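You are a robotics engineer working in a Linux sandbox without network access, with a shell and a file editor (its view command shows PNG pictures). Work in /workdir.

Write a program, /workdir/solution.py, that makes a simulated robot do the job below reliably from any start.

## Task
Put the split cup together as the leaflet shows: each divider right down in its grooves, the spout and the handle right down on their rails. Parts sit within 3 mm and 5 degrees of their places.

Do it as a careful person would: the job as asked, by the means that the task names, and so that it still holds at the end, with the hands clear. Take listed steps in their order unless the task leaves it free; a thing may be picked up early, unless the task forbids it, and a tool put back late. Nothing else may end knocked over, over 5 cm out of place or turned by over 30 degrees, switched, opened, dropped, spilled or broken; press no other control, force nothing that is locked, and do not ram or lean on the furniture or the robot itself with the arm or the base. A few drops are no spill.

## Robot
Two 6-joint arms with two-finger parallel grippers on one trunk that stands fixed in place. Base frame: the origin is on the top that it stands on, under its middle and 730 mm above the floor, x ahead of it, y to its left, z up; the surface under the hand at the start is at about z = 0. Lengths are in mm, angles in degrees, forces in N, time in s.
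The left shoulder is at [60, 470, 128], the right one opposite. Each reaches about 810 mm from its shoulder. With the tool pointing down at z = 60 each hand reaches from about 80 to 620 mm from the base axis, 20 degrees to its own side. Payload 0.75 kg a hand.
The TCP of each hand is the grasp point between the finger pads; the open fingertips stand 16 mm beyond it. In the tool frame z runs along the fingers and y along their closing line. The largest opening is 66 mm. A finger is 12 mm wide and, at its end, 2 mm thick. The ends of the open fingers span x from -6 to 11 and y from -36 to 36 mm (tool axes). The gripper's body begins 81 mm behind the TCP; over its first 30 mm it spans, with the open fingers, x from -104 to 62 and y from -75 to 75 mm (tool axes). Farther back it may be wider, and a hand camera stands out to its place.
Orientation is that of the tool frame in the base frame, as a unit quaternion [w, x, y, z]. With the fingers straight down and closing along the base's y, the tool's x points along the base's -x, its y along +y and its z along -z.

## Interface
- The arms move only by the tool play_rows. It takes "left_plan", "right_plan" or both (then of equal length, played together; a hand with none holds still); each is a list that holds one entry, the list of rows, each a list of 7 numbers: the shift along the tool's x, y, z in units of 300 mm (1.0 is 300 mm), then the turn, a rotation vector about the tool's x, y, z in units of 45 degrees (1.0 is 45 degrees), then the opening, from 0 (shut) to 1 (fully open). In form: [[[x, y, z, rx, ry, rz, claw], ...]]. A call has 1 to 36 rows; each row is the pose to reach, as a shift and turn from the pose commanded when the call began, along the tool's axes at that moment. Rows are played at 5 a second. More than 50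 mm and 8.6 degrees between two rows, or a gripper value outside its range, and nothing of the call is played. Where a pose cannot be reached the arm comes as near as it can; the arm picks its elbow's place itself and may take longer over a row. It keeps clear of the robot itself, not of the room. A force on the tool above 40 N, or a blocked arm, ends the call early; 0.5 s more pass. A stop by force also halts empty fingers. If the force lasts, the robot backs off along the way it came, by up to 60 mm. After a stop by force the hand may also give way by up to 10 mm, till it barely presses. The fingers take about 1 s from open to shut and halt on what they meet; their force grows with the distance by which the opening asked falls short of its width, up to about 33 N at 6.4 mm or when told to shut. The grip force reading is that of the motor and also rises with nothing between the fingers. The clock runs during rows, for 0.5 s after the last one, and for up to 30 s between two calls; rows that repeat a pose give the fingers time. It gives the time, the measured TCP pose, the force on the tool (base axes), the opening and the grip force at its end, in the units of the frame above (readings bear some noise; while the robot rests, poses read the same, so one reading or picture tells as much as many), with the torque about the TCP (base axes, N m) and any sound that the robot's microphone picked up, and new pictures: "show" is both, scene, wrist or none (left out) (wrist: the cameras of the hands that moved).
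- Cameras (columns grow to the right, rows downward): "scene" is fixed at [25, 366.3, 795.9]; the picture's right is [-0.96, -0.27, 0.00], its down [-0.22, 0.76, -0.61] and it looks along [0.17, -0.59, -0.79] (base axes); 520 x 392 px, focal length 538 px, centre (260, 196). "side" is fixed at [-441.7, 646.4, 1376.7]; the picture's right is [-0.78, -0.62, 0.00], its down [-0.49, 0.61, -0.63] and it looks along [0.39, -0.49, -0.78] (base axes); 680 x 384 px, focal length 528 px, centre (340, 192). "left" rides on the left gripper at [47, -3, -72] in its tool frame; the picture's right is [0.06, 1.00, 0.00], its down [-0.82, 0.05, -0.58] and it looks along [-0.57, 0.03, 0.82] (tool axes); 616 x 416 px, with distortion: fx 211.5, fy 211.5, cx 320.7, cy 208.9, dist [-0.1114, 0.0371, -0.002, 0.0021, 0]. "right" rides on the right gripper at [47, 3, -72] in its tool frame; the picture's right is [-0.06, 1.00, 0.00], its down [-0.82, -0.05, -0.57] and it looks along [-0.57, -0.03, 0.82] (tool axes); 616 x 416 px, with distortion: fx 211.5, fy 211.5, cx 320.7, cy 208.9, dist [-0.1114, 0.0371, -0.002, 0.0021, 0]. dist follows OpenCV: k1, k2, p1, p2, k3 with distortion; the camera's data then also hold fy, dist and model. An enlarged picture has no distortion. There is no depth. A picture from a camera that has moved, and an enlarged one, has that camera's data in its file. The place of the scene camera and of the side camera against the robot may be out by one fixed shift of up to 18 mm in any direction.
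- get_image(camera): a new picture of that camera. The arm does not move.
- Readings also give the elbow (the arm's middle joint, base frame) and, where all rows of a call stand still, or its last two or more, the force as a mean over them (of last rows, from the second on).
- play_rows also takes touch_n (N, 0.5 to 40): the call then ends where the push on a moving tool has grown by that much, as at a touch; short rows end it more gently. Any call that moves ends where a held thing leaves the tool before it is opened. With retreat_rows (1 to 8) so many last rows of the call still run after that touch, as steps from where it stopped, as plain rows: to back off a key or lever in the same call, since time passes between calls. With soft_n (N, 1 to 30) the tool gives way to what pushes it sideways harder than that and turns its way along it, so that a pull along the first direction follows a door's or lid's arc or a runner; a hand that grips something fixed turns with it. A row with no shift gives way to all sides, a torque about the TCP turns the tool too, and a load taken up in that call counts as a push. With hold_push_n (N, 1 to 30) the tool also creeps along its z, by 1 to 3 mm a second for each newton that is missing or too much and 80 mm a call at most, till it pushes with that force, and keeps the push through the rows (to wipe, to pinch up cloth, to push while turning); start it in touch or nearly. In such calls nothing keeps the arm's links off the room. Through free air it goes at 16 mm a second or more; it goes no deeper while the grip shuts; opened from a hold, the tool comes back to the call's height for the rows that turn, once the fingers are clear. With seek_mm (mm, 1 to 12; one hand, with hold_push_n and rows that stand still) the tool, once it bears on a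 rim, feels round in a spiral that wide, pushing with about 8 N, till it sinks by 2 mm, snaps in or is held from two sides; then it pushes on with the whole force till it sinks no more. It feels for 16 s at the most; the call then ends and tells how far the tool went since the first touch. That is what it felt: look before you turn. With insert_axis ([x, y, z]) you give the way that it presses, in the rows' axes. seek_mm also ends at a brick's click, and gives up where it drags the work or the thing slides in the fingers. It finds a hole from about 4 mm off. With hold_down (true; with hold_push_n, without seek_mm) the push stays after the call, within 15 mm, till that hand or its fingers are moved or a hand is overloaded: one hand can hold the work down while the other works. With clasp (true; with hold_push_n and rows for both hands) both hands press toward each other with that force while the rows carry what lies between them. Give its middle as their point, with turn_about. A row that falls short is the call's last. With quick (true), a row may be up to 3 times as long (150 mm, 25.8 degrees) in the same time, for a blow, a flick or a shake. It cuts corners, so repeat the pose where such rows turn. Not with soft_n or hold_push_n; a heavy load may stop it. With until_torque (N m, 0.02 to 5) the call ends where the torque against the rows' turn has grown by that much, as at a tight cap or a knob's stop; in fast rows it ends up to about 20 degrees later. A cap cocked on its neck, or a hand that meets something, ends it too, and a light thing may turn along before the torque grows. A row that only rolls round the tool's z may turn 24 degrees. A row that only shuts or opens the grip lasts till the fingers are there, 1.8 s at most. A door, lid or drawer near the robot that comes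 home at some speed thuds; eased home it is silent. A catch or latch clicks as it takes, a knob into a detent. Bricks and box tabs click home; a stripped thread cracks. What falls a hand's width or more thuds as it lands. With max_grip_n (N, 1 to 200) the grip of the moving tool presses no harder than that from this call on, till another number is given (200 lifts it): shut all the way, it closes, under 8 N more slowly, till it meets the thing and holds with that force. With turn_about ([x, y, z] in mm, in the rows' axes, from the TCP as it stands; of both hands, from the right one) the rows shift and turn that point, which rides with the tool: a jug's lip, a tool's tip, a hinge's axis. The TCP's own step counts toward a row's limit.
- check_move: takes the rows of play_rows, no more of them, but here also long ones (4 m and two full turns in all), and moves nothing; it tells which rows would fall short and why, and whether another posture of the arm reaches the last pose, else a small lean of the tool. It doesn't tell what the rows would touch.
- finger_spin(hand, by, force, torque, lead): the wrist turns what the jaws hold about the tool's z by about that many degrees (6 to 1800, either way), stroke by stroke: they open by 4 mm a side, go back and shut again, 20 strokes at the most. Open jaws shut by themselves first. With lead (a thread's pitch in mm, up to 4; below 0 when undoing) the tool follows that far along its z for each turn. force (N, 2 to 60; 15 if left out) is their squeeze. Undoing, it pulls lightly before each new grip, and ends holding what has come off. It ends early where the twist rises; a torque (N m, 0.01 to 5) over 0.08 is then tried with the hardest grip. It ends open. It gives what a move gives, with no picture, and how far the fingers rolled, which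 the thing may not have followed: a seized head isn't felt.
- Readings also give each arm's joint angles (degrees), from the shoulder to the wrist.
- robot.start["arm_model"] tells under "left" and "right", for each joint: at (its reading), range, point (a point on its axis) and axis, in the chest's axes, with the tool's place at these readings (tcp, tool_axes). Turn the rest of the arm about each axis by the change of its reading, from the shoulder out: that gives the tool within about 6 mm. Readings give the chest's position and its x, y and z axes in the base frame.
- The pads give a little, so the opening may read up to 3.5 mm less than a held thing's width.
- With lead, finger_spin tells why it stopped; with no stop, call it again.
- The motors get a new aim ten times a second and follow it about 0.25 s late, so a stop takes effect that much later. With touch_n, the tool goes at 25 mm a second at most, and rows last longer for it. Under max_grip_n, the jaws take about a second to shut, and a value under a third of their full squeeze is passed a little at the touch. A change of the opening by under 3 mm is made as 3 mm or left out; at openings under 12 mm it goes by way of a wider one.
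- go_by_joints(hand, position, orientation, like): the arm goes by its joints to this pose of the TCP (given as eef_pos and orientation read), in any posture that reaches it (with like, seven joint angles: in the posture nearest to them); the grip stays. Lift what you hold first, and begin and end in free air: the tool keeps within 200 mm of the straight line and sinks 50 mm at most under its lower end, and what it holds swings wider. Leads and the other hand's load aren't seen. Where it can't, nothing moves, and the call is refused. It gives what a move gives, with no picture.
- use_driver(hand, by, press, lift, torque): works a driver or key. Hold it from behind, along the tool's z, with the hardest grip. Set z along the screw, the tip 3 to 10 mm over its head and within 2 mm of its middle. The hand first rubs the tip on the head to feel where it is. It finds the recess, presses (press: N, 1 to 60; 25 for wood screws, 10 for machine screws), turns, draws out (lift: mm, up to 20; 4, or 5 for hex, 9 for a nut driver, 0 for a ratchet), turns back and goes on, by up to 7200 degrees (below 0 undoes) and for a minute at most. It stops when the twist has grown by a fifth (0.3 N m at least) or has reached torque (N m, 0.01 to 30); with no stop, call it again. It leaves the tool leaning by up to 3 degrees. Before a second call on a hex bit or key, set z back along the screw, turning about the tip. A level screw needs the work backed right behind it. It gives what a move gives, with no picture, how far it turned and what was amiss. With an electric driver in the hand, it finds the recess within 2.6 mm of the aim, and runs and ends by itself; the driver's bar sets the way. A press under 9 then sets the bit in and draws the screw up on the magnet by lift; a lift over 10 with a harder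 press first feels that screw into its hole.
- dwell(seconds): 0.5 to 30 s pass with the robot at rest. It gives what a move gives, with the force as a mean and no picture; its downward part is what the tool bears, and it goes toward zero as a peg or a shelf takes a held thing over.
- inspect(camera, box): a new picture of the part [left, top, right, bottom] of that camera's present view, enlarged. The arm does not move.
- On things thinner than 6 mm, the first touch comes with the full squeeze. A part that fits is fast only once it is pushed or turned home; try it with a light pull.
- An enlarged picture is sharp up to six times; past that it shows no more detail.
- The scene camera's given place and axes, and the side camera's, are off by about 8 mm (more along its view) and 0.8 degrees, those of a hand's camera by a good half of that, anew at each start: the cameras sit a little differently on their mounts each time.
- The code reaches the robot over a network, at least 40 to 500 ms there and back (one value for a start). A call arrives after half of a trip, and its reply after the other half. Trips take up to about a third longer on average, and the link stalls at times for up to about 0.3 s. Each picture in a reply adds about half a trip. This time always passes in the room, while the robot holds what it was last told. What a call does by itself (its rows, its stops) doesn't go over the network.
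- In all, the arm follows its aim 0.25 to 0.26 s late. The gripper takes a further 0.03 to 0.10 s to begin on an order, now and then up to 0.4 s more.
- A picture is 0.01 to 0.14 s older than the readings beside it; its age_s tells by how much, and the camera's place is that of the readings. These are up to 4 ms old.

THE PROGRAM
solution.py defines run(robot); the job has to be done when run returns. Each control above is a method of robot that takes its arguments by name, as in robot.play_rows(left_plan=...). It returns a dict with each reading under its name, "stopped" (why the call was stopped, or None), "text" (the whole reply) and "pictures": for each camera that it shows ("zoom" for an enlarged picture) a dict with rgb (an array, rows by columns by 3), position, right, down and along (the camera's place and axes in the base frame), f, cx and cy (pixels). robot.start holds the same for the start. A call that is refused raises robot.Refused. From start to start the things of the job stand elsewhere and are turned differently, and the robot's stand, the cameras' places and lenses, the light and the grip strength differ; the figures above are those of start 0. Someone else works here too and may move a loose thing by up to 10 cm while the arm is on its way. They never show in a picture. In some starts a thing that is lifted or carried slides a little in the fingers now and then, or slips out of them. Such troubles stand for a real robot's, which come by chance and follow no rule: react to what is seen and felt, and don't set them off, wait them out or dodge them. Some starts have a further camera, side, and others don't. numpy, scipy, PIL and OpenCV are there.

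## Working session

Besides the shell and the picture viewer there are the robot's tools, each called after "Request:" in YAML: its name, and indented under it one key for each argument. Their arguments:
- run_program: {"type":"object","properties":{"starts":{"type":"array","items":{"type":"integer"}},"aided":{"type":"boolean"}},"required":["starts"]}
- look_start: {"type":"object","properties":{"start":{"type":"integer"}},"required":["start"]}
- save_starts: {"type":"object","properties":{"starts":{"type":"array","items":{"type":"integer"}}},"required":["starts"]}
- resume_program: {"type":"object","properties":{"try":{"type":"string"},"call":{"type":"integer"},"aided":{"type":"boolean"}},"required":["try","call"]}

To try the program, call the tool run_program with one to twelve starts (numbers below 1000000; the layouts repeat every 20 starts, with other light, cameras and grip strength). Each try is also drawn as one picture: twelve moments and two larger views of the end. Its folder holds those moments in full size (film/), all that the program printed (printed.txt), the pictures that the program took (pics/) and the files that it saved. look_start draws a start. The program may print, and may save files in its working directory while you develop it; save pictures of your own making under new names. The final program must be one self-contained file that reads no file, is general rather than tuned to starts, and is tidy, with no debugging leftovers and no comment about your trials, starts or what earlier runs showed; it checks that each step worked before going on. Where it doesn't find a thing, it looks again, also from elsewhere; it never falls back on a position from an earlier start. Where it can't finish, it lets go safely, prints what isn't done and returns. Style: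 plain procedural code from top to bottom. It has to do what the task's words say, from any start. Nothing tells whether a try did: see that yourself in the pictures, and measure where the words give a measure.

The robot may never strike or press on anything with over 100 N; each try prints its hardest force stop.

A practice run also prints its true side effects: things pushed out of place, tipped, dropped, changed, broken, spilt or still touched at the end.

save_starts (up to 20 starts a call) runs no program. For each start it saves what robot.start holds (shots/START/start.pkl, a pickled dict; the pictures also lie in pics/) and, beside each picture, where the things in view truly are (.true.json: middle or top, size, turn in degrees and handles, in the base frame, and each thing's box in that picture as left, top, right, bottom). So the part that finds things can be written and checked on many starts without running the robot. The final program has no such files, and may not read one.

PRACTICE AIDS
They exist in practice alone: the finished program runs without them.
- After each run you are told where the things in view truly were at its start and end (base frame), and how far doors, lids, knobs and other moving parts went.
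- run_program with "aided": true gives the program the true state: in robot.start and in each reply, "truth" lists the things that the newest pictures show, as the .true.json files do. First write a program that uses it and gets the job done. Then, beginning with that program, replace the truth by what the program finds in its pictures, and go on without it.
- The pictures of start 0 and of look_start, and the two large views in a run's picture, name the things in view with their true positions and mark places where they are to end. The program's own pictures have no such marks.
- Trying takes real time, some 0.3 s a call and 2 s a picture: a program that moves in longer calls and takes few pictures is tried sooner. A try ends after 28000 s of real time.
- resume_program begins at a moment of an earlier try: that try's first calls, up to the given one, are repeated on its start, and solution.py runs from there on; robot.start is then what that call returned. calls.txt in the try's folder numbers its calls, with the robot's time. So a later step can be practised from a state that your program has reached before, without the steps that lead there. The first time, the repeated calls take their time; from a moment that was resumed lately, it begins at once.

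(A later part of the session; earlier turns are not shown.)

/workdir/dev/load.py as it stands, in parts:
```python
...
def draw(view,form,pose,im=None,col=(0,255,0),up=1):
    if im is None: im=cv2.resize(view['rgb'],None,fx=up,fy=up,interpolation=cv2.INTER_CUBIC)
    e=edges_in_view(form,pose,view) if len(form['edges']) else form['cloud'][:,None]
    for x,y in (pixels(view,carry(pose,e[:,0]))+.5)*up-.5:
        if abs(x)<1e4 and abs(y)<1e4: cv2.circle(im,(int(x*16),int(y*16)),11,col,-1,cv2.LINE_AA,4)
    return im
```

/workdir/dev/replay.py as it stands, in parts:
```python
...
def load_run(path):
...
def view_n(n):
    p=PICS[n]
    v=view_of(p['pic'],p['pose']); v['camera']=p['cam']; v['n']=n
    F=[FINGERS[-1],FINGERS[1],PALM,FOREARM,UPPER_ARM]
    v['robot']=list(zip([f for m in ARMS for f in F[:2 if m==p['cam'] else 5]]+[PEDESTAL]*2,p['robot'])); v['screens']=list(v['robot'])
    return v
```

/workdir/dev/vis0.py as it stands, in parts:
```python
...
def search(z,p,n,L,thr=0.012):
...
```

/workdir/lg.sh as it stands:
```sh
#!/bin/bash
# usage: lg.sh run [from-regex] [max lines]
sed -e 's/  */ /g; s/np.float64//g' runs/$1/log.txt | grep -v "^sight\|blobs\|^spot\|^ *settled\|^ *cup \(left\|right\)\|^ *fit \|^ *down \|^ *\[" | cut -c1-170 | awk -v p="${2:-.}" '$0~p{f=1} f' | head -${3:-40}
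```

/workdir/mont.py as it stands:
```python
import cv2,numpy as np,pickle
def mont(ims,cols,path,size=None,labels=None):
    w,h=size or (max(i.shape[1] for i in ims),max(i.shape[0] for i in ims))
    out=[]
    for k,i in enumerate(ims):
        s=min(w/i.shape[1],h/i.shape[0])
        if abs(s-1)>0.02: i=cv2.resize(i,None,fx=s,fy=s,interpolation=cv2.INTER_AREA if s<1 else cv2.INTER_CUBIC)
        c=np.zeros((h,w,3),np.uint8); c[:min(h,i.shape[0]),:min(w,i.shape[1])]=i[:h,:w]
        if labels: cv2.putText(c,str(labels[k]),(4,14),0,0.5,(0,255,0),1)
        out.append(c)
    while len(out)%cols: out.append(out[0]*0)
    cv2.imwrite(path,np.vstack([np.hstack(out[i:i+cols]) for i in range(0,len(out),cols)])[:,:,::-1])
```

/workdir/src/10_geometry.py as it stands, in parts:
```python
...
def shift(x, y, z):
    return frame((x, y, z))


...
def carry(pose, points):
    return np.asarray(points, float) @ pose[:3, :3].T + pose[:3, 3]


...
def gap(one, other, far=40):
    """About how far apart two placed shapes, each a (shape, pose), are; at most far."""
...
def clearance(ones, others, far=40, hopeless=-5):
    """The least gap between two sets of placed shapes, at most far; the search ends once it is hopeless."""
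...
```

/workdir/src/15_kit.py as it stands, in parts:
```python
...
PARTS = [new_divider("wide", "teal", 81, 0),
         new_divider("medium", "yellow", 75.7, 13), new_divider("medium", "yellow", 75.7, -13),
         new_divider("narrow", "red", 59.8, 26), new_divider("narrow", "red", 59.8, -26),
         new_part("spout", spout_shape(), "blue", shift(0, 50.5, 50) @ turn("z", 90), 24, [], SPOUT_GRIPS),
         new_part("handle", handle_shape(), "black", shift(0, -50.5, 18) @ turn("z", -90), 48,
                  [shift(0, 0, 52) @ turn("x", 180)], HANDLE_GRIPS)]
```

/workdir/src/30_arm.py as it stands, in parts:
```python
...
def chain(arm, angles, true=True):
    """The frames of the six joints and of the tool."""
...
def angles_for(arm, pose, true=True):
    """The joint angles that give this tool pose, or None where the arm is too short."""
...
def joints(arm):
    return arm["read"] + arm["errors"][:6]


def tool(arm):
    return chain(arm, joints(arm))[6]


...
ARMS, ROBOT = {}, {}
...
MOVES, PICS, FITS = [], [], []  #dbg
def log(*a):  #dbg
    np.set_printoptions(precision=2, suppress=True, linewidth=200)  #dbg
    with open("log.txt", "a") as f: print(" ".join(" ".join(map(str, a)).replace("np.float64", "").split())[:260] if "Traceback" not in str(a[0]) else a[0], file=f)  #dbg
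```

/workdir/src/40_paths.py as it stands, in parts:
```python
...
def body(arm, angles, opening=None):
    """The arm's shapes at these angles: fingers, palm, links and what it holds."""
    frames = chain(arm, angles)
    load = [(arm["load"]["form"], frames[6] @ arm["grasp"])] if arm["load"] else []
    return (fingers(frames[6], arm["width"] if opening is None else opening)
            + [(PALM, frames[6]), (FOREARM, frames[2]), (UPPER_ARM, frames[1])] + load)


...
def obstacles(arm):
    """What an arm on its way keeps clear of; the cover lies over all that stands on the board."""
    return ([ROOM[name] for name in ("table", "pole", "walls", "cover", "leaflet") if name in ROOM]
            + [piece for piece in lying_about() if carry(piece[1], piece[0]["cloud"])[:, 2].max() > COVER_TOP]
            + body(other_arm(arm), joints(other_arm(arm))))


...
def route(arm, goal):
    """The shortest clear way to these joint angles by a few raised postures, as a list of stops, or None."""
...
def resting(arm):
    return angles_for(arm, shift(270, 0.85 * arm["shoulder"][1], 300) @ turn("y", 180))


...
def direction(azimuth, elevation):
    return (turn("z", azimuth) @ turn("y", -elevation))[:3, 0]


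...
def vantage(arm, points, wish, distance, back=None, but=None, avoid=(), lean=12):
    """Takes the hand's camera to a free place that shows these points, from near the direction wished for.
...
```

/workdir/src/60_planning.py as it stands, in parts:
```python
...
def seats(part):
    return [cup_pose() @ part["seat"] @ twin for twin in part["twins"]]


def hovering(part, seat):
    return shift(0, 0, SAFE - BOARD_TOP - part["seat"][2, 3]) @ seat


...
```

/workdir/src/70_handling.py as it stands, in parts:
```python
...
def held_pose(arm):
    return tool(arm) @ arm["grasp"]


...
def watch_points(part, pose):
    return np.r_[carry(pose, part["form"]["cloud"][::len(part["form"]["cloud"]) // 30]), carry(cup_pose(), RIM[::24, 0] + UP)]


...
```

Request:
run_program:
  starts: [1,2,6,7,9,11,12,13]
  aided: true

```text
start 1: the program ran to its end; ended at 881 s after 378 calls; force stops 0; side effects: none; picture: runs/015_start1/film.png
truly, at the start (base frame, mm): narrow divider middle [120.0, -85.0, 58.0], turned -90.0 degrees; medium divider middle [266.0, 260.0, 58.0], turned -90.0 degrees; wide divider middle [120.0, 185.0, 58.0], turned -90.0 degrees; medium divider middle [196.0, -160.0, 58.0], turned -90.0 degrees; narrow divider middle [195.0, 260.0, 58.0], turned -90.0 degrees; cup handle middle [263.0, -45.0, 37.0], turned 171.0 degrees; pouring spout middle [290.0, 157.0, 31.0], turned 7.0 degrees; blue poured coaster middle [335.0, -500.0, 4.0], turned -84.0 degrees; red poured coaster middle [495.0, -485.0, 4.0], turned -95.0 degrees; orange poured coaster middle [175.0, -490.0, 4.0], turned -93.0 degrees; split cup leaflet middle [461.0, 140.0, 133.0], turned -89.0 degrees; split cup middle [170.0, 50.0, 51.0], turned -90.0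 degrees; yellow poured coaster middle [325.0, 585.0, 4.0], turned -97.0 degrees; purple poured coaster middle [165.0, 595.0, 4.0], turned -86.0 degrees
truly, at the end (base frame, mm): narrow divider middle [196.0, 50.0, 62.0], turned -91.0 degrees; medium divider middle [182.0, 50.0, 62.0], turned -91.0 degrees; wide divider middle [170.0, 50.0, 62.0], turned -90.0 degrees; medium divider middle [157.0, 50.0, 62.0], turned -90.0 degrees; narrow divider middle [144.0, 50.0, 62.0], turned -90.0 degrees; cup handle middle [169.0, -17.0, 55.0], turned -91.0 degrees; pouring spout middle [171.0, 108.0, 81.0], turned 90.0 degrees; blue poured coaster middle [335.0, -500.0, 4.0], turned -84.0 degrees; orange poured coaster middle [175.0, -490.0, 4.0], turned -93.0 degrees; yellow poured coaster middle [325.0, 585.0, 4.0], turned -97.0 degrees; purple poured coaster middle [165.0, 595.0, 4.0], turned -86.0 degrees; red poured coaster middle [495.0, -485.0, 4.0], turned -95.0 degrees; split cup leaflet middle [461.0, 140.0, 133.0], turned -89.0 degrees; green poured coaster middle [485.0, 600.0, 4.0], turned -88.0 degrees; split cup middle [170.0, 50.0, 51.0], turned -91.0 degrees
The cup is put together.

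start 2: the program ran to its end; ended at 1069 s after 425 calls; force stops 0; side effects: none; picture: runs/015_start2/film.png
truly, at the start (base frame, mm): narrow divider middle [220.0, -185.0, 58.0], turned -90.0 degrees; medium divider middle [366.0, 160.0, 58.0], turned -90.0 degrees; wide divider middle [220.0, 85.0, 58.0], turned -90.0 degrees; medium divider middle [296.0, -260.0, 58.0], turned -90.0 degrees; narrow divider middle [295.0, 160.0, 58.0], turned -90.0 degrees; cup handle middle [395.0, -121.0, 37.0], turned -56.0 degrees; pouring spout middle [351.0, 41.0, 31.0], turned -150.0 degrees; split cup middle [270.0, -50.0, 51.0], turned -90.0 degrees; cup parts board middle [290.0, -50.0, 18.0], turned -90.0 degrees; split cup leaflet middle [549.0, -62.0, 133.0], turned -85.0 degrees; purple poured coaster middle [265.0, 495.0, 4.0], turned -86.0 degrees; yellow poured coaster middle [425.0, 485.0, 4.0], turned -97.0 degrees
truly, at the end (base frame, mm): narrow divider middle [295.0, -50.0, 62.0], turned -90.0 degrees; medium divider middle [282.0, -50.0, 62.0], turned -90.0 degrees; wide divider middle [269.0, -50.0, 62.0], turned -90.0 degrees; medium divider middle [256.0, -50.0, 62.0], turned -90.0 degrees; narrow divider middle [244.0, -50.0, 62.0], turned 90.0 degrees; cup handle middle [269.0, -118.0, 55.0], turned -90.0 degrees; pouring spout middle [269.0, 7.0, 81.0], turned 90.0 degrees; purple poured coaster middle [265.0, 495.0, 4.0], turned -86.0 degrees; yellow poured coaster middle [425.0, 485.0, 4.0], turned -97.0 degrees; orange poured coaster middle [275.0, -590.0, 4.0], turned -93.0 degrees; blue poured coaster middle [435.0, -600.0, 4.0], turned -84.0 degrees; split cup middle [269.0, -50.0, 51.0], turned -90.0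 degrees; green poured coaster middle [585.0, 500.0, 4.0], turned -88.0 degrees
The cup is put together.

start 6: the program ran to its end; ended at 1009 s after 428 calls; force stops 0; side effects: none; picture: runs/015_start6/film.png
truly, at the start (base frame, mm): narrow divider middle [170.0, -185.0, 58.0], turned -90.0 degrees; medium divider middle [316.0, 160.0, 58.0], turned -90.0 degrees; wide divider middle [170.0, 85.0, 58.0], turned -90.0 degrees; medium divider middle [246.0, -260.0, 58.0], turned -90.0 degrees; narrow divider middle [245.0, 160.0, 58.0], turned -90.0 degrees; cup handle middle [360.0, -166.0, 37.0], turned -146.0 degrees; pouring spout middle [337.0, -25.0, 31.0], turned -19.0 degrees; split cup middle [220.0, -50.0, 51.0], turned -90.0 degrees; split cup leaflet middle [508.0, -119.0, 133.0], turned -92.0 degrees; cup parts board middle [240.0, -50.0, 18.0], turned -90.0 degrees; yellow poured coaster middle [375.0, 485.0, 4.0], turned -97.0 degrees
truly, at the end (base frame, mm): narrow divider middle [246.0, -49.0, 62.0], turned -90.0 degrees; medium divider middle [233.0, -50.0, 62.0], turned -90.0 degrees; wide divider middle [220.0, -50.0, 62.0], turned -90.0 degrees; medium divider middle [208.0, -49.0, 62.0], turned -90.0 degrees; narrow divider middle [195.0, -50.0, 62.0], turned -90.0 degrees; cup handle middle [220.0, -118.0, 55.0], turned -90.0 degrees; pouring spout middle [221.0, 7.0, 81.0], turned 90.0 degrees; purple poured coaster middle [215.0, 495.0, 4.0], turned -86.0 degrees; yellow poured coaster middle [375.0, 485.0, 4.0], turned -97.0 degrees; orange poured coaster middle [225.0, -590.0, 4.0], turned -93.0 degrees; blue poured coaster middle [385.0, -600.0, 4.0], turned -84.0 degrees; green poured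 coaster middle [535.0, 500.0, 4.0], turned -88.0 degrees; split cup leaflet middle [508.0, -119.0, 133.0], turned -92.0 degrees; split cup middle [220.0, -50.0, 51.0], turned -90.0 degrees; red poured coaster middle [545.0, -585.0, 4.0], turned -95.0 degrees
The cup is put together.

start 7: the program ran to its end; ended at 940 s after 461 calls; force stops 0; side effects: none; picture: runs/015_start7/film.png
truly, at the start (base frame, mm): narrow divider middle [270.0, -135.0, 58.0], turned -90.0 degrees; medium divider middle [416.0, 210.0, 58.0], turned -90.0 degrees; wide divider middle [270.0, 135.0, 58.0], turned -90.0 degrees; medium divider middle [346.0, -210.0, 58.0], turned -90.0 degrees; narrow divider middle [345.0, 210.0, 58.0], turned -90.0 degrees; cup handle middle [437.0, -151.0, 37.0], turned 87.0 degrees; pouring spout middle [437.0, 106.0, 31.0], turned -45.0 degrees; split cup middle [320.0, 0.0, 51.0], turned -90.0 degrees; cup parts board middle [340.0, 0.0, 18.0], turned -90.0 degrees; split cup leaflet middle [598.0, 2.0, 133.0], turned -95.0 degrees; purple poured coaster middle [315.0, 545.0, 4.0], turned -86.0 degrees
truly, at the end (base frame, mm): narrow divider middle [346.0, 0.0, 62.0], turned 90.0 degrees; medium divider middle [308.0, 0.0, 62.0], turned -90.0 degrees; wide divider middle [321.0, 1.0, 62.0], turned -90.0 degrees; medium divider middle [334.0, 1.0, 62.0], turned 90.0 degrees; narrow divider middle [294.0, 0.0, 62.0], turned -90.0 degrees; cup handle middle [321.0, -67.0, 55.0], turned -90.0 degrees; pouring spout middle [321.0, 58.0, 81.0], turned 90.0 degrees; orange poured coaster middle [325.0, -540.0, 4.0], turned -93.0 degrees; purple poured coaster middle [315.0, 545.0, 4.0], turned -86.0 degrees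; yellow poured coaster middle [475.0, 535.0, 4.0], turned -97.0 degrees; blue poured coaster middle [485.0, -550.0, 4.0], turned -84.0 degrees
The cup is put together.

start 9: the program ran to its end; ended at 1016 s after 464 calls; force stops 0; side effects: none; picture: runs/015_start9/film.png
truly, at the start (base frame, mm): narrow divider middle [220.0, -235.0, 58.0], turned -90.0 degrees; medium divider middle [366.0, 110.0, 58.0], turned -90.0 degrees; wide divider middle [220.0, 35.0, 58.0], turned -90.0 degrees; medium divider middle [296.0, -310.0, 58.0], turned -90.0 degrees; narrow divider middle [295.0, 110.0, 58.0], turned -90.0 degrees; cup handle middle [444.0, -173.0, 10.0], turned 97.0 degrees; pouring spout middle [399.0, -64.0, 31.0], turned -175.0 degrees; split cup middle [270.0, -100.0, 51.0], turned -90.0 degrees; cup parts board middle [290.0, -100.0, 18.0], turned -90.0 degrees; split cup leaflet middle [567.0, -85.0, 133.0], turned -87.0 degrees; yellow poured coaster middle [425.0, 435.0, 4.0], turned -97.0 degrees; purple poured coaster middle [265.0, 445.0, 4.0], turned -86.0 degrees
truly, at the end (base frame, mm): narrow divider middle [295.0, -99.0, 62.0], turned -90.0 degrees; medium divider middle [256.0, -99.0, 62.0], turned -90.0 degrees; wide divider middle [269.0, -100.0, 62.0], turned -90.0 degrees; medium divider middle [282.0, -99.0, 62.0], turned -90.0 degrees; narrow divider middle [243.0, -99.0, 62.0], turned -90.0 degrees; cup handle middle [269.0, -167.0, 55.0], turned -92.0 degrees; pouring spout middle [269.0, -42.0, 81.0], turned 91.0 degrees; purple poured coaster middle [265.0, 445.0, 4.0], turned -86.0 degrees; yellow poured coaster middle [425.0, 435.0, 4.0], turned -97.0 degrees; orange poured coaster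 middle [275.0, -640.0, 4.0], turned -93.0 degrees; split cup middle [269.0, -99.0, 51.0], turned -90.0 degrees; cup parts board middle [290.0, -100.0, 18.0], turned -90.0 degrees; blue poured coaster middle [435.0, -650.0, 4.0], turned -84.0 degrees; green poured coaster middle [585.0, 450.0, 4.0], turned -88.0 degrees
The cup is put together.

start 11: the program ran to its end; ended at 1050 s after 447 calls; force stops 0; side effects: none; picture: runs/015_start11/film.png
truly, at the start (base frame, mm): narrow divider middle [120.0, -85.0, 58.0], turned -90.0 degrees; medium divider middle [266.0, 260.0, 58.0], turned -90.0 degrees; wide divider middle [120.0, 185.0, 58.0], turned -90.0 degrees; medium divider middle [196.0, -160.0, 58.0], turned -90.0 degrees; narrow divider middle [195.0, 260.0, 58.0], turned -90.0 degrees; cup handle middle [250.0, -79.0, 37.0], turned 45.0 degrees; pouring spout middle [230.0, 139.0, 31.0], turned -58.0 degrees; blue poured coaster middle [335.0, -500.0, 4.0], turned -84.0 degrees; red poured coaster middle [495.0, -485.0, 4.0], turned -95.0 degrees; orange poured coaster middle [175.0, -490.0, 4.0], turned -93.0 degrees; split cup leaflet middle [453.0, 90.0, 133.0], turned -95.0 degrees; split cup middle [170.0, 50.0, 51.0], turned -90.0 degrees; cup parts board middle [190.0, 50.0, 18.0], turned -90.0 degrees; yellow poured coaster middle [325.0, 585.0, 4.0], turned -97.0 degrees; purple poured coaster middle [165.0, 595.0, 4.0], turned -86.0 degrees
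truly, at the end (base frame, mm): narrow divider middle [196.0, 49.0, 62.0], turned -90.0 degrees; medium divider middle [183.0, 50.0, 62.0], turned -90.0 degrees; wide divider middle [170.0, 49.0, 62.0], turned -90.0 degrees; medium divider middle [157.0, 50.0, 62.0], turned -90.0 degrees; narrow divider middle [144.0, 49.0, 62.0], turned -90.0 degrees; cup handle middle [170.0, -18.0, 55.0], turned -90.0 degrees; pouring spout middle [170.0, 107.0, 81.0], turned 90.0 degrees; blue poured coaster middle [335.0, -500.0, 4.0], turned -84.0 degrees; orange poured coaster middle [175.0, -490.0, 4.0], turned -93.0 degrees; yellow poured coaster middle [325.0, 585.0, 4.0], turned -97.0 degrees; purple poured coaster middle [165.0, 595.0, 4.0], turned -86.0 degrees; red poured coaster middle [495.0, -485.0, 4.0], turned -95.0 degrees; split cup leaflet middle [453.0, 90.0, 133.0], turned -95.0 degrees; green poured coaster middle [485.0, 600.0, 4.0], turned -88.0 degrees; split cup middle [170.0, 50.0, 51.0], turned -90.0 degrees
The cup is put together.

start 12: the program ran to its end; ended at 1004 s after 443 calls; force stops 0; side effects: none; picture: runs/015_start12/film.png
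truly, at the start (base frame, mm): narrow divider middle [170.0, -185.0, 58.0], turned -90.0 degrees; medium divider middle [316.0, 160.0, 58.0], turned -90.0 degrees; wide divider middle [170.0, 85.0, 58.0], turned -90.0 degrees; medium divider middle [246.0, -260.0, 58.0], turned -90.0 degrees; narrow divider middle [245.0, 160.0, 58.0], turned -90.0 degrees; cup handle middle [297.0, -165.0, 37.0], turned 96.0 degrees; pouring spout middle [389.0, -5.0, 8.0], turned -2.0 degrees; split cup middle [220.0, -50.0, 51.0], turned -90.0 degrees; cup parts board middle [240.0, -50.0, 18.0], turned -90.0 degrees; split cup leaflet middle [515.0, -172.0, 133.0], turned -87.0 degrees; yellow poured coaster middle [375.0, 485.0, 4.0], turned -97.0 degrees; purple poured coaster middle [215.0, 495.0, 4.0], turned -86.0 degrees
truly, at the end (base frame, mm): narrow divider middle [245.0, -49.0, 62.0], turned -90.0 degrees; medium divider middle [232.0, -50.0, 62.0], turned -90.0 degrees; wide divider middle [219.0, -49.0, 62.0], turned -90.0 degrees; medium divider middle [206.0, -50.0, 62.0], turned -90.0 degrees; narrow divider middle [193.0, -49.0, 62.0], turned -90.0 degrees; cup handle middle [219.0, -117.0, 55.0], turned -90.0 degrees; pouring spout middle [219.0, 8.0, 81.0], turned 90.0 degrees; purple poured coaster middle [215.0, 495.0, 4.0], turned -86.0 degrees; yellow poured coaster middle [375.0, 485.0, 4.0], turned -97.0 degrees; orange poured coaster middle [225.0, -590.0, 4.0], turned -93.0 degrees; blue poured coaster middle [385.0, -600.0, 4.0], turned -84.0 degrees; split cup leaflet middle [515.0, -172.0, 133.0], turned -87.0 degrees; green poured coaster middle [535.0, 500.0, 4.0], turned -88.0 degrees; red poured coaster middle [545.0, -585.0, 4.0], turned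 -95.0 degrees; split cup middle [219.0, -50.0, 51.0], turned -90.0 degrees
The cup is put together.

start 13: the program ran to its end; ended at 1008 s after 460 calls; force stops 0; side effects: none; picture: runs/015_start13/film.png
truly, at the start (base frame, mm): narrow divider middle [220.0, -135.0, 58.0], turned -90.0 degrees; medium divider middle [366.0, 210.0, 58.0], turned -90.0 degrees; wide divider middle [220.0, 135.0, 58.0], turned -90.0 degrees; medium divider middle [296.0, -210.0, 58.0], turned -90.0 degrees; narrow divider middle [295.0, 210.0, 58.0], turned -90.0 degrees; cup handle middle [374.0, -38.0, 37.0], turned -12.0 degrees; pouring spout middle [396.0, 114.0, 31.0], turned -88.0 degrees; split cup middle [270.0, 0.0, 51.0], turned -90.0 degrees; cup parts board middle [290.0, 0.0, 18.0], turned -90.0 degrees; split cup leaflet middle [553.0, -54.0, 133.0], turned -92.0 degrees
truly, at the end (base frame, mm): narrow divider middle [296.0, -1.0, 62.0], turned 90.0 degrees; medium divider middle [283.0, -1.0, 62.0], turned -90.0 degrees; wide divider middle [270.0, -1.0, 62.0], turned 90.0 degrees; medium divider middle [257.0, -1.0, 62.0], turned 90.0 degrees; narrow divider middle [244.0, 0.0, 62.0], turned -90.0 degrees; cup handle middle [270.0, -69.0, 55.0], turned -90.0 degrees; pouring spout middle [270.0, 56.0, 81.0], turned 90.0 degrees; orange poured coaster middle [275.0, -540.0, 4.0], turned -93.0 degrees; purple poured coaster middle [265.0, 545.0, 4.0], turned -86.0 degrees; yellow poured coaster middle [425.0, 535.0, 4.0], turned -97.0 degrees; blue poured coaster middle [435.0, -550.0, 4.0], turned -84.0 degrees
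The cup is put together.
```

```bash
cd /workdir; for s in 1 2 6 7 9 11 12 13; do echo "== $s"; ./lg.sh 015_start$s . 2000 | grep "^PLAN\|^DRAG\|STOP\|not \(wh\|me\)\|END\|REFU\|nothing\|pressed\|hand over" | cut -c1-130 | head -24; done
```

```text
== 1
PLAN wide divider ('left', 55, 'w', (3.0), 'bite', 13, 'slant', 0, 'open', (21.0), 'arm') t 172.4 cpu 42
PLAN medium divider ('left', 93, 'w', (3.0), 'bite', 10, 'slant', 0, 'open', (21.0), 'arm') t 288.9 cpu 50
PLAN medium divider ('right', 103, 'w', (3.0), 'bite', 10, 'slant', 10, 'open', (21.0), 'arm') t 393.1 cpu 59
PLAN narrow divider ('left', 101, 'w', (3.0), 'bite', 10, 'slant', 10, 'open', (21.0), 'arm') t 494.6 cpu 68
PLAN narrow divider ('left', 95, 'w', (3.0), 'bite', 10, 'slant', 0, 'open', (21.0), 'arm') t 591.9 cpu 77
PLAN spout ('left', 53, 'w', (37.2), 'bite', 13, 'slant', 0, 'open', (55.2), 'arm') t 693.4 cpu 85
PLAN handle ('right', 55, 'w', (15.8), 'bite', 11, 'slant', 0, 'open', (33.8), 'arm') t 787.1 cpu 95
END None []
== 2
PLAN wide divider ('right', 60, 'w', (3.0), 'bite', 13, 'slant', 10, 'open', (21.0), 'arm') t 162.1 cpu 37
PLAN medium divider ('left', 113, 'w', (3.0), 'bite', 13, 'slant', 20, 'open', (21.0), 'arm') t 315.9 cpu 46
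PLAN medium divider ('right', 92, 'w', (3.0), 'bite', 10, 'slant', 0, 'open', (21.0), 'arm') t 447.5 cpu 54
PLAN narrow divider ('right', 92, 'w', (3.0), 'bite', 10, 'slant', 0, 'open', (21.0), 'arm') t 588.1 cpu 63
PLAN narrow divider ('left', 108, 'w', (3.0), 'bite', 13, 'slant', 10, 'open', (21.0), 'arm') t 711.3 cpu 71
PLAN spout ('left', 56, 'w', (37.2), 'bite', 13, 'slant', 0, 'open', (55.2), 'arm') t 838.6 cpu 80
PLAN handle ('right', 55, 'w', (15.8), 'bite', 11, 'slant', 0, 'open', (33.8), 'arm') t 950.8 cpu 92
END None []
== 6
PLAN wide divider ('right', 60, 'w', (3.0), 'bite', 13, 'slant', 10, 'open', (21.0), 'arm') t 169.3 cpu 39
PLAN medium divider ('left', 108, 'w', (3.0), 'bite', 13, 'slant', 10, 'open', (21.0), 'arm') t 292.5 cpu 46
PLAN medium divider ('right', 93, 'w', (3.0), 'bite', 10, 'slant', 0, 'open', (21.0), 'arm') t 393.1 cpu 55
PLAN narrow divider ('right', 93, 'w', (3.0), 'bite', 10, 'slant', 0, 'open', (21.0), 'arm') t 524.6 cpu 64
PLAN narrow divider ('left', 104, 'w', (3.0), 'bite', 10, 'slant', 10, 'open', (21.0), 'arm') t 646.7 cpu 72
PLAN spout ('right', 55, 'w', (37.2), 'bite', 13, 'slant', 0, 'open', (55.2), 'arm') t 740.4 cpu 81
not measured, or can't seat False
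not measured, or can't seat False
PLAN handle ('right', 54, 'w', (15.8), 'bite', 11, 'slant', 0, 'open', (33.8), 'arm') t 877.4 cpu 104
END None []
== 7
PLAN wide divider ('left', 62, 'w', (3.0), 'bite', 13, 'slant', 10, 'open', (21.0), 'arm') t 149.7 cpu 42
PLAN medium divider ('right', 104, 'w', (3.0), 'bite', 13, 'slant', 10, 'open', (21.0), 'arm') t 267.8 cpu 51
PLAN medium divider ('left', 102, 'w', (3.0), 'bite', 10, 'slant', 10, 'open', (21.0), 'arm') t 412.3 cpu 60
PLAN narrow divider ('right', 107, 'w', (3.0), 'bite', 13, 'slant', 10, 'open', (21.0), 'arm') t 511.6 cpu 67
PLAN narrow divider ('left', 102, 'w', (3.0), 'bite', 10, 'slant', 10, 'open', (21.0), 'arm') t 622.5 cpu 74
PLAN spout ('left', 57, 'w', (37.2), 'bite', 13, 'slant', 0, 'open', (55.2), 'arm') t 724.9 cpu 83
PLAN handle ('right', 56, 'w', (15.8), 'bite', 11, 'slant', 0, 'open', (33.8), 'arm') t 821.2 cpu 92
END None []
== 9
PLAN wide divider ('right', 59, 'w', (3.0), 'bite', 13, 'slant', 10, 'open', (21.0), 'arm') t 103.5 cpu 32
PLAN medium divider ('right', 93, 'w', (3.0), 'bite', 10, 'slant', 0, 'open', (21.0), 'arm') t 237.8 cpu 41
PLAN medium divider ('left', 131, 'w', (3.0), 'bite', 11, 'slant', 30, 'open', (21.0), 'arm') t 351.0 cpu 50
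PLAN narrow divider ('right', 93, 'w', (3.0), 'bite', 10, 'slant', 0, 'open', (21.0), 'arm') t 524.4 cpu 61
PLAN narrow divider ('left', 132, 'w', (3.0), 'bite', 11, 'slant', 30, 'open', (21.0), 'arm') t 628.1 cpu 70
PLAN spout ('right', 55, 'w', (37.2), 'bite', 13, 'slant', 0, 'open', (55.2), 'arm') t 730.6 cpu 78
PLAN handle ('right', 247, 'w', (45.4), 'bite', 12, 'slant', 12, 'open', (63.4), 'meeting') t 823.1 cpu 93
hand over ((23.516385949615284), (41.0)) 23.0 63.4
END None []
== 11
PLAN wide divider ('left', 54, 'w', (3.0), 'bite', 13, 'slant', 0, 'open', (21.0), 'arm') t 163.5 cpu 41
PLAN medium divider ('left', 93, 'w', (3.0), 'bite', 10, 'slant', 0, 'open', (21.0), 'arm') t 279.5 cpu 50
PLAN medium divider ('right', 104, 'w', (3.0), 'bite', 10, 'slant', 10, 'open', (21.0), 'arm') t 377.0 cpu 58
PLAN narrow divider ('left', 101, 'w', (3.0), 'bite', 10, 'slant', 10, 'open', (21.0), 'arm') t 479.1 cpu 67
PLAN narrow divider ('left', 94, 'w', (3.0), 'bite', 10, 'slant', 0, 'open', (21.0), 'arm') t 577.7 cpu 75
PLAN spout ('left', 71, 'w', (37.2), 'bite', 13, 'slant', 0, 'open', (55.2), 'arm') t 677.6 cpu 84
not measured, or can't seat True
hand over ((23.138445582500665), (29.0)) 11.0 55.2
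hand over (15.333333333333332, (55.2)) 37.2 29.0
PLAN handle ('right', 61, 'w', (15.8), 'bite', 11, 'slant', 0, 'open', (33.8), 'arm') t 939.8 cpu 103
END None []
== 12
PLAN wide divider ('right', 60, 'w', (3.0), 'bite', 13, 'slant', 10, 'open', (21.0), 'arm') t 141.7 cpu 39
PLAN medium divider ('left', 106, 'w', (3.0), 'bite', 13, 'slant', 10, 'open', (21.0), 'arm') t 252.4 cpu 46
PLAN medium divider ('right', 93, 'w', (3.0), 'bite', 10, 'slant', 0, 'open', (21.0), 'arm') t 336.0 cpu 55
PLAN narrow divider ('right', 92, 'w', (3.0), 'bite', 10, 'slant', 0, 'open', (21.0), 'arm') t 442.8 cpu 64
PLAN narrow divider ('left', 104, 'w', (3.0), 'bite', 10, 'slant', 10, 'open', (21.0), 'arm') t 554.6 cpu 72
PLAN spout ('right', 199, 'w', (37.2), 'bite', 9, 'slant', 7, 'open', (55.2), 'meeting') t 647.0 cpu 85
hand over (15.333333333333332, (29.0)) 11.0 55.2
hand over (15.333333333333332, (55.2)) 37.2 29.0
PLAN handle ('right', 55, 'w', (15.8), 'bite', 11, 'slant', 0, 'open', (33.8), 'arm') t 876.6 cpu 104
END None []
== 13
PLAN wide divider ('left', 58, 'w', (3.0), 'bite', 13, 'slant', 0, 'open', (21.0), 'arm') t 159.6 cpu 42
PLAN medium divider ('left', 102, 'w', (3.0), 'bite', 10, 'slant', 10, 'open', (21.0), 'arm') t 295.6 cpu 49
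PLAN medium divider ('right', 95, 'w', (3.0), 'bite', 10, 'slant', 0, 'open', (21.0), 'arm') t 415.7 cpu 57
PLAN narrow divider ('right', 103, 'w', (3.0), 'bite', 13, 'slant', 10, 'open', (21.0), 'arm') t 543.1 cpu 65
PLAN narrow divider ('left', 95, 'w', (3.0), 'bite', 10, 'slant', 0, 'open', (21.0), 'arm') t 654.3 cpu 72
PLAN spout ('left', 55, 'w', (37.2), 'bite', 13, 'slant', 0, 'open', (55.2), 'arm') t 767.8 cpu 83
PLAN handle ('right', 57, 'w', (15.8), 'bite', 11, 'slant', 0, 'open', (33.8), 'arm') t 890.5 cpu 97
END None []
```

```bash
cd /workdir && sed -e 's/  */ /g; s/np.float64//g' runs/015_start6/log.txt | awk '/^PLAN spout/{f=1} /^PLAN handle/{f=0} f' | cut -c1-150 | head -50; echo ======; sed -e 's/  */ /g; s/np.float64//g' runs/015_start11/log.txt | awk '/^PLAN spout/{f=1} /^PLAN handle/{f=0} f' | grep -v "settled\|down" | cut -c1-150 | head -50
```

```text
PLAN spout ('right', 55, 'w', (37.2), 'bite', 13, 'slant', 0, 'open', (55.2), 'arm') t 740.4 cpu 81
fit spout [66] 0.95 filled 160 1.0
before grasp [ 0.35 -0.41 0.06 -0.17 -0.4 -0.12]
settled 2 [ 0.89 0.41 0.49 0.24 0.09 -0.33]
settled 0 [ 0.04 0.45 -1.01 0.32 -0.07 -0.2 ]
settled 0 [-0.23 0.29 0.11 0.33 -0.07 -0.19]
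grasp miss [-0.23 0.29 0.11 0.33 -0.07 -0.19] width 35.6 of 37.2 [-3.4 -4.6 -0.2]
NEXT right {'cost': 26, 'short': 1, 'opening': 55} t 776.0
not measured, or can't seat False
NEXT right {'cost': 26, 'short': 1, 'opening': 55} t 793.0
not measured, or can't seat False
NEXT right {'cost': 26, 'short': 1, 'opening': 55} t 800.8
cup left 67 0.83 [-1.23 -0.49 0.67 0.03 0.23 -0.21]
cup left 68 0.83 [-1.16 -0.58 0.5 0.01 0.27 -0.14]
fit spout [67, 68] 0.93 filled 306 1.0
in hand 0.93 [ 0.84 0.21 1.08 -0.1 0.32 1.37]
settled 3 [ 0.09 -1. -0.44 0.02 0.18 0.02]
settled 1 [ 0.55 0.69 -0.12 0.18 0.09 0.04]
settled 1 [-0.04 -0.39 -0. 0.28 0.06 0.14]
cup left 69 0.78 [-1.11 -1.07 0.09 0.06 0.04 -0.37]
fit spout [69] 0.93 filled 150 1.0
in hand 0.93 [-0.01 0.25 -0.75 -0.02 0.09 0.21]
settled 10 [-0.58 -0.58 -0.43 -0.2 -0.12 0. ]
entered 19.1 [ -0.94 0.11 -19.12 0.83 -0.38 0.34] [-3.6 -6.5 0.1]
down 11.7 [ -0.12 0.88 -11.69 0.52 -0.09 0.06] [ 4.6 14.3 1.4] 35.6
down 6.4 [-0.37 0.07 -6.36 -0.03 0.12 0.02] [ 4.8 12.1 2.7] 35.6
cup left 70 0.91 [ 0.9 0.18 0.58 0.05 -0. -0. ]
cup left 71 0.97 [ 0.22 0.16 0.42 0.03 0.09 -0.17]
fit spout [70, 71] 0.92 filled 308 1.0
fit spout [70, 71] 0.92 filled 308 1.0
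fit spout [70, 71] 0.92 filled 308 1.0
sits spout 0.92 [-0. -0.47 -0.15 -0.04 -0.15 -0.03]
======
PLAN spout ('left', 71, 'w', (37.2), 'bite', 13, 'slant', 0, 'open', (55.2), 'arm') t 677.6 cpu 84
fit spout [66] 0.92 filled 160 1.0
before grasp [-0.07 -1.21 -0.4 -0.17 0.01 0.12]
grasp miss [-0.25 -0.67 1.52 -0.18 -0.14 0.1 ] width 35.6 of 37.2 [ 2.8 -6.2 0.2]
NEXT left {'cost': 38, 'short': 1, 'opening': 55} t 723.7
cup right 67 0.84 [ 0.29 -0.62 -0.67 0.11 0.02 0.15]
cup right 68 0.83 [ 0.57 -1.13 -0.74 0.12 -0.18 0.1 ]
fit spout [67, 68] 0.91 filled 320 0.9
in hand 0.91 [ 2.18 3.02 -0.62 -0.55 -0.21 -9.92]
not measured, or can't seat True
NEXT left {'cost': 159, 'opening': 29, 'letting go': 55} t 748.2
fit spout [69, 70] 0.7 filled 312 0.98
in hand 0.7 [ 1.62 4.75 4.06 -0.92 -0.15 1.1 ]
hand over ((23.138445582500665), (29.0)) 11.0 55.2
fit spout [71] 0.86 filled 154 0.93
before grasp [-0.8 -0.57 -1.81 1.14 0.64 -0.35]
grasp miss [ 0.07 -0.17 1.95 0.11 -0.07 0.02] width 10.0 of 11.0 [ 5.4 3.5 -1.2]
NEXT right {'cost': 84, 'opening': 55, 'letting go': 29} t 831.9
fit spout [72, 73] 0.93 filled 266 0.96
in hand 0.93 [-1.01 -2.44 -1.1 -0.51 0.11 0.38]
hand over (15.333333333333332, (55.2)) 37.2 29.0
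fit spout [74] 0.96 filled 130 1.0
before grasp [-0.47 0.13 -0.41 0.39 0.09 -0.5 ]
grasp miss [-0.13 -0.31 -0.69 -0.03 0.13 -0.27] width 35.6 of 37.2 [-4.3 7.6 -0.1]
NEXT left {'cost': 26, 'short': 1, 'opening': 55} t 884.4
cup right 75 0.89 [-0.09 -0.59 0.98 -0.2 -0.16 0.46]
fit spout [75] 0.96 filled 143 0.91
in hand 0.96 [-0.17 2.48 -0.48 0.72 1.45 0.68]
cup right 76 0.89 [-0.02 -0.21 1.04 -0.15 -0.03 0.33]
fit spout [76] 0.84 filled 143 0.81
in hand 0.84 [-1.07 2.08 -2.28 -0.31 -0.79 -0.91]
entered 19.5 [ -0.39 -1.62 -19.54 -1.12 -0.51 -0.38] [-1.4 6.8 3.4]
cup right 77 0.89 [ 0.44 -0.45 0.33 -0.11 0.02 -0.11]
cup right 78 0.92 [-0.63 -1.15 -0.55 -0.18 0.12 -0.17]
fit spout [77, 78] 0.89 filled 136 0.97
fit spout [77, 78] 0.89 filled 136 0.97
fit spout [77, 78] 0.88 filled 136 0.97
sits spout 0.89 [ 0.18 -0.32 -0.39 -0.37 -0.23 0.1 ]
```

```bash
cd /workdir && cat dev/replay.py dev/load.py | head -80; awk '$0 ~ /^ *[0-9]+/' runs/015_start6/calls.txt | awk '{print}' | cut -c1-150 | sed -n '325,352p'
```

```text
exec(open('dev/load.py').read())
import sys
log=print
def load_run(path):
    global MOVES,PICS,FITS
    d=pickle.load(open(path+'/log.pkl','rb'))
    MOVES,PICS,FITS=d[0],d[1],d[5]
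    ARMS.update(d[2]); ROOM.clear()
    forms={'peg':PEG,'walls':WALLS,'table':TABLE,'pole':POLE,'cup':CUP_OUTSIDE,'board':BOARD,'cover':COVER,'leaflet':LEAFLET}
    for k,(f,p) in d[3].items(): ROOM[k]=(forms.get(k,STAND if k.startswith('stand') else f),p)
    for p,q in zip(PARTS,d[4]): p['pose'],p['seated']=q['pose'],q['seated']
    WHITE.update(d[6])
    for a in ARMS.values():
        if a['load']: a['load']=[p for p in PARTS if p['name']==a['load']['name'] and not p['seated']][0]
def view_n(n):
    p=PICS[n]
    v=view_of(p['pic'],p['pose']); v['camera']=p['cam']; v['n']=n
    F=[FINGERS[-1],FINGERS[1],PALM,FOREARM,UPPER_ARM]
    v['robot']=list(zip([f for m in ARMS for f in F[:2 if m==p['cam'] else 5]]+[PEDESTAL]*2,p['robot'])); v['screens']=list(v['robot'])
    return v
import glob,os
os.environ.setdefault('OPENBLAS_NUM_THREADS','1')
for _f in sorted(glob.glob('/workdir/src/*.py')): exec(compile(open(_f).read(),_f,'exec'))
from mont import mont
np.set_printoptions(precision=2, suppress=True, linewidth=200)
def camT(z): return frame(z['position'],Rotation.from_matrix(np.c_[z['right'],z['down'],z['along']]).as_matrix())
def draw(view,form,pose,im=None,col=(0,255,0),up=1):
    if im is None: im=cv2.resize(view['rgb'],None,fx=up,fy=up,interpolation=cv2.INTER_CUBIC)
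    e=edges_in_view(form,pose,view) if len(form['edges']) else form['cloud'][:,None]
    for x,y in (pixels(view,carry(pose,e[:,0]))+.5)*up-.5:
        if abs(x)<1e4 and abs(y)<1e4: cv2.circle(im,(int(x*16),int(y*16)),11,col,-1,cv2.LINE_AA,4)
    return im
325 752.8 s play_rows
326 754.0 s play_rows
327 754.3 s inspect
328 756.0 s play_rows
329 757.8 s play_rows
330 759.0 s play_rows
331 760.1 s play_rows
332 762.3 s play_rows
333 764.3 s play_rows
334 766.7 s play_rows
335 768.1 s play_rows
336 771.1 s play_rows
337 774.3 s play_rows
338 776.0 s play_rows
339 782.1 s play_rows
340 784.9 s play_rows
341 793.0 s play_rows
342 794.6 s play_rows
343 800.8 s play_rows
344 802.5 s play_rows
345 812.1 s play_rows
346 815.1 s play_rows
347 815.4 s inspect
348 818.9 s play_rows
349 819.2 s inspect
350 820.9 s play_rows
351 823.3 s play_rows
352 824.4 s play_rows
```

```bash
cd /workdir && cat > dev/t1.py <<'E'
exec(open('dev/replay.py').read())
load_run('runs/015_start6')
for m in MOVES:
    if 765<m[1]<822:
        a=ARMS[m[0]]; print(m[0],m[1],m[3]+a['errors'][:6],chain(a,m[3]+a['errors'][:6])[6][:3,3],m[7])
print({n:resting(a) for n,a in ARMS.items()})
E
python dev/t1.py
```

```text
right 766.7 [59.25 50.26 53.75  0.08 76.6  78.11] [328.98 -22.51  51.03] 35.6
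right 768.1 [59.24 50.26 53.74  0.08 76.59 78.11] [329.07 -22.51  51.03] 35.6
right 771.1 [59.31 48.38 50.98 -0.03 81.22 78.11] [328.02 -23.69  82.48] 35.6
right 774.3 [59.45 48.02 34.16 -0.12 97.69 77.91] [328.44 -21.17 173.57] 35.6
right 776.0 [59.46 48.06 34.05 -0.11 97.71 77.91] [328.45 -20.86 173.75] 35.6
right 782.1 [ 71.46  40.43  47.63   0.09  91.76 -18.59] [219.47  -0.06 171.1 ] 35.6
left 784.9 [-18.97 -13.77  89.76   0.27 104.06 -19.21] [265.36 402.32 300.26] 65.6
right 793.0 [ 71.48  40.19  47.83   0.2   91.68 -18.69] [218.78  -0.45 172.11] 35.6
right 794.6 [ 71.52  40.31  47.26  -0.02  92.19 -18.79] [219.25  -0.36 174.09] 35.6
right 800.8 [ 71.53  40.43  47.01  -0.02  92.23 -18.79] [219.43   0.37 174.4 ] 35.6
right 802.5 [ 71.5   40.62  47.33  -0.03  92.56 -18.79] [219.04  -1.66 171.03] 35.6
left 812.1 [-104.54  -11.6   125.31  103.71   61.23   40.99] [143.68 121.96 308.7 ] 65.6
left 815.1 [-104.95   13.01  125.68  104.32   60.43   41.59] [127.53  77.01 157.35] 65.6
left 818.9 [-104.82   12.85  125.18  104.22   60.31   41.59] [127.7   75.   160.51] 65.6
right 820.9 [ 71.68  40.79  47.76  -0.1   91.3  -17.59] [218.78   1.69 167.27] 35.6
{'left': array([-19.03, -12.85,  89.12,   0.  , 103.73, -19.03]), 'right': array([ 19.42, -13.1 ,  88.83,  -0.  , 104.28,  19.42])}
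```

```bash
cd /workdir && cat > dev/t1.py <<'E'
exec(open('dev/replay.py').read())
load_run('runs/015_start6')
def state_at(t):
    for m in MOVES:
        if m[1]<=t: a=ARMS[m[0]]; a['read']=m[3]; a['width']=m[7]; a['order']=m[2]
state_at(785)
part=PARTS[5]; PARTS[6]['pose']=None; part['pose']=None
arm=ARMS['right']; eye=ARMS['left']; arm['load']=part
seat=seats(part)[0]; over=tool(arm); arm['grasp']=inv(over)@hovering(part,seat)
postures = [angles_for(arm, shift(0, 0, height) @ over) for height in np.linspace(0, seat[2, 3] - hovering(part, seat)[2, 3], 3)]
reserved = [piece for angles in postures for piece in body(arm, angles, 50)]
def travel(arm,goal):
    t=time.time(); r=route(arm,goal); print('  goal',goal,chain(arm,goal)[6][:3,3],'clear',round(clearance(body(arm,goal),obstacles(arm))),'route',r and len(r),round(time.time()-t,1))
    if r is None:
        for ang in np.linspace(joints(arm),goal,12):
            print('     ',[ (i,j,round(gap(a,b))) for i,a in enumerate(body(arm,ang)) for j,b in enumerate(obstacles(arm)) if gap(a,b)<16])
    return r is not None
for az in (150,90):
    print(az, vantage(eye,watch_points(part,held_pose(arm)),direction(az,38),205,but=part,avoid=reserved))
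E
python dev/t1.py | cut -c1-200 | head -60
```

```text
  goal [-101.76    5.99  120.09   88.61   50.37   61.37] [132.91  73.72 179.83] clear 37 route None 0.5
      []
      []
      []
      []
      []
      []
      [(2, 7, 14)]
      [(2, 7, 8)]
      [(1, 7, 7), (2, 7, 0)]
      [(1, 7, -11), (2, 7, 2)]
      []
      []
  goal [-104.8    12.8   125.96  104.66   60.51   40.88] [128.64  78.   158.13] clear 28 route None 0.8
      []
      []
      []
      []
      []
      []
      []
      []
      [(2, 7, 5)]
      [(1, 7, 1), (2, 3, 5), (2, 7, 8)]
      [(2, 3, 6)]
      []
  goal [-104.99   11.76  111.52   79.16   59.56   91.13] [123.92  61.55 182.61] clear 28 route None 0.7
      []
      []
      []
      []
      []
      []
      [(2, 7, 7)]
      [(2, 7, 12)]
      [(1, 7, 0), (2, 7, -12)]
      [(1, 7, 1), (2, 7, 13)]
      []
      []
  goal [-101.27    5.5   118.25   84.36   50.94  149.81] [136.96  74.47 185.63] clear 24 route None 0.6
      []
      []
      []
      []
      []
      []
      []
      []
      [(1, 7, 9), (2, 7, -1)]
      [(2, 7, 0)]
      [(0, 7, -7)]
      []
150 False
  goal [-34.77  35.19  80.26 -68.64  86.63  52.55] [303.32  76.53 180.81] clear 21 route 2 0.1
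90 True
```

```bash
cd /workdir && grep -c "not where" runs/01[2-5]*/log.txt | grep -v ":0"; python - <<'E'
import glob,re,numpy as np
for f in sorted(glob.glob('runs/01[2-5]*/log.txt')):
    out=[]
    for l in open(f):
        m=re.search(r'(before grasp|in hand [\d.]+) \[(.*)\]',l)
        if m:
            v=np.array(m.group(2).split(),float)
            if np.linalg.norm(v[:3])>5 or np.linalg.norm(v[3:])>5: out.append(m.group(1)+str(v.round(0).astype(int)))
    print(f[5:-8],out[:6])
E
```

```text
runs/013_start8/log.txt:3
012_start0 ['in hand 0.96[ 0 -4 -3  1  0  0]', 'in hand 0.8[ 0  4  3 -1 -1  0]', 'in hand 0.63[-3 -1  5 -1 -1 -1]']
012_start10 []
012_start3 ['in hand 0.93[-1  0 -6  0  0  0]', 'in hand 0.96[-1  1 -6  1  0  0]', 'in hand 0.95[ 2 -3 -3  1  1  0]']
012_start8 []
013_start10 ['in hand 0.92[ 3 -5 -6  2  1 -1]', 'in hand 0.72[-4  5  4 -2 -1 -1]', 'in hand 0.91[ 3 -4 -3  1  1  1]', 'in hand 0.94[ 3 -4 -4  1  1  0]', 'in hand 0.75[-5 -2  1 -1  0 -1]']
013_start29 []
013_start32 ['before grasp[ 2 -5  2 -1  1  0]']
013_start8 []
014_start29 ['in hand 0.77[ 0 11 -5  7  0  0]', 'in hand 0.68[-2  4 -3  1  0  0]']
014_start5 ['in hand 0.97[-2 -3 -4 -2  2  0]', 'in hand 0.77[0 3 0 3 3 3]']
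015_start1 ['in hand 0.92[ 2  4 -4  0  0  0]']
015_start11 ['in hand 0.91[ 1  1 -5  1  0  0]', 'before grasp[  3 -13   1  -4  -2  -2]', 'in hand 0.92[ 1 16  0  0  0  1]', 'in hand 0.9[ 0  4 -6  1  1  0]', 'in hand 0.91[  2   3  -1  -1   0 -10]', 'in hand 0.7[ 2  5  4 -1  0  1]']
015_start12 []
015_start13 []
015_start2 []
015_start6 []
015_start7 ['in hand 0.86[0 5 1 2 0 0]', 'in hand 0.82[ 0 -6 -1 -2  0  0]']
015_start9 ['in hand 0.97[ 0 -6  1 -2  0  0]', 'in hand 0.86[ 0  7 -2  2  0  0]', 'in hand 0.96[  2  -1   1  -1   0 -13]']
```

```bash
cd /workdir && sed -e 's/  */ /g; s/np.float64//g' runs/015_start11/log.txt | grep -B3 -A14 "before grasp \[ *[23]\.[0-9]* -1[23]" | cut -c1-150
```

```text
sits medium divider 0.87 [ 0.35 0.07 -0.09 0.14 -0.14 0.08]
PLAN medium divider ('right', 104, 'w', (3.0), 'bite', 10, 'slant', 10, 'open', (21.0), 'arm') t 377.0 cpu 58
fit medium divider [50] 0.67 filled 1443 0.76
before grasp [ 2.71 -12.84 1.1 -3.72 -1.53 -2.39]
settled 1 [ 0.34 -0.31 -0.05 -0.06 0.09 -0.09]
settled 0 [-0.12 0.05 0.75 0.07 0.09 -0.32]
settled 0 [ 0.21 0.16 1.47 0.23 -0.17 -0.18]
grasp miss [ 0.21 0.16 1.47 0.23 -0.17 -0.18] width 2.0 of 3.0 [2.6 1.4 4.9]
NEXT right {'cost': 64, 'short': 5, 'opening': 9} t 409.5
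cup left 51 0.84 [-1.25 -1.09 -0.1 0.12 0.19 0.12]
fit medium divider [51] 0.92 filled 1824 0.96
in hand 0.92 [ 0.61 16.12 0.15 0.07 0.12 0.55]
settled 0 [-0.82 -0.24 0.87 0.12 -0.04 0.27]
settled 0 [-0.23 0.01 0.6 0.13 -0.14 0.27]
settled 2 [ 0.53 0.26 1.69 0.08 -0.13 0.22]
cup left 52 0.88 [-1.3 -0.94 -0.23 0.2 0.21 0.05]
fit medium divider [52] 0.96 filled 1826 0.77
in hand 0.96 [-0.64 -1.76 -0.58 -0.61 0.15 0.11]
```

```bash
cd /workdir && cat > dev/t2.py <<'E'
exec(open('dev/replay.py').read())
load_run('runs/015_start11')
f=[f for f in FITS if f[1]==[50]][0]
v=view_n(50); part=PARTS[2]
im=draw(v,part['form'],v['pose']@f[2][0])
cv2.imwrite('v/a.png',im[...,::-1]); print(im.shape)
print([ (t['name'],t['centre']) for t in PICS[50]['truth'] if 'divider' in t['name']], carry(v['pose']@f[2][0],part['form']['middle']))
E
python dev/t2.py
```

```text
(417, 616, 3)
[('narrow divider', [120.0, -85.0, 58.0]), ('medium divider', [183.0, 49.0, 62.0]), ('wide divider', [170.0, 48.0, 62.0]), ('medium divider', [196.0, -160.0, 58.0]), ('narrow divider', [195.0, 260.0, 58.0])] [ 192.37 -173.46   58.6 ]
```

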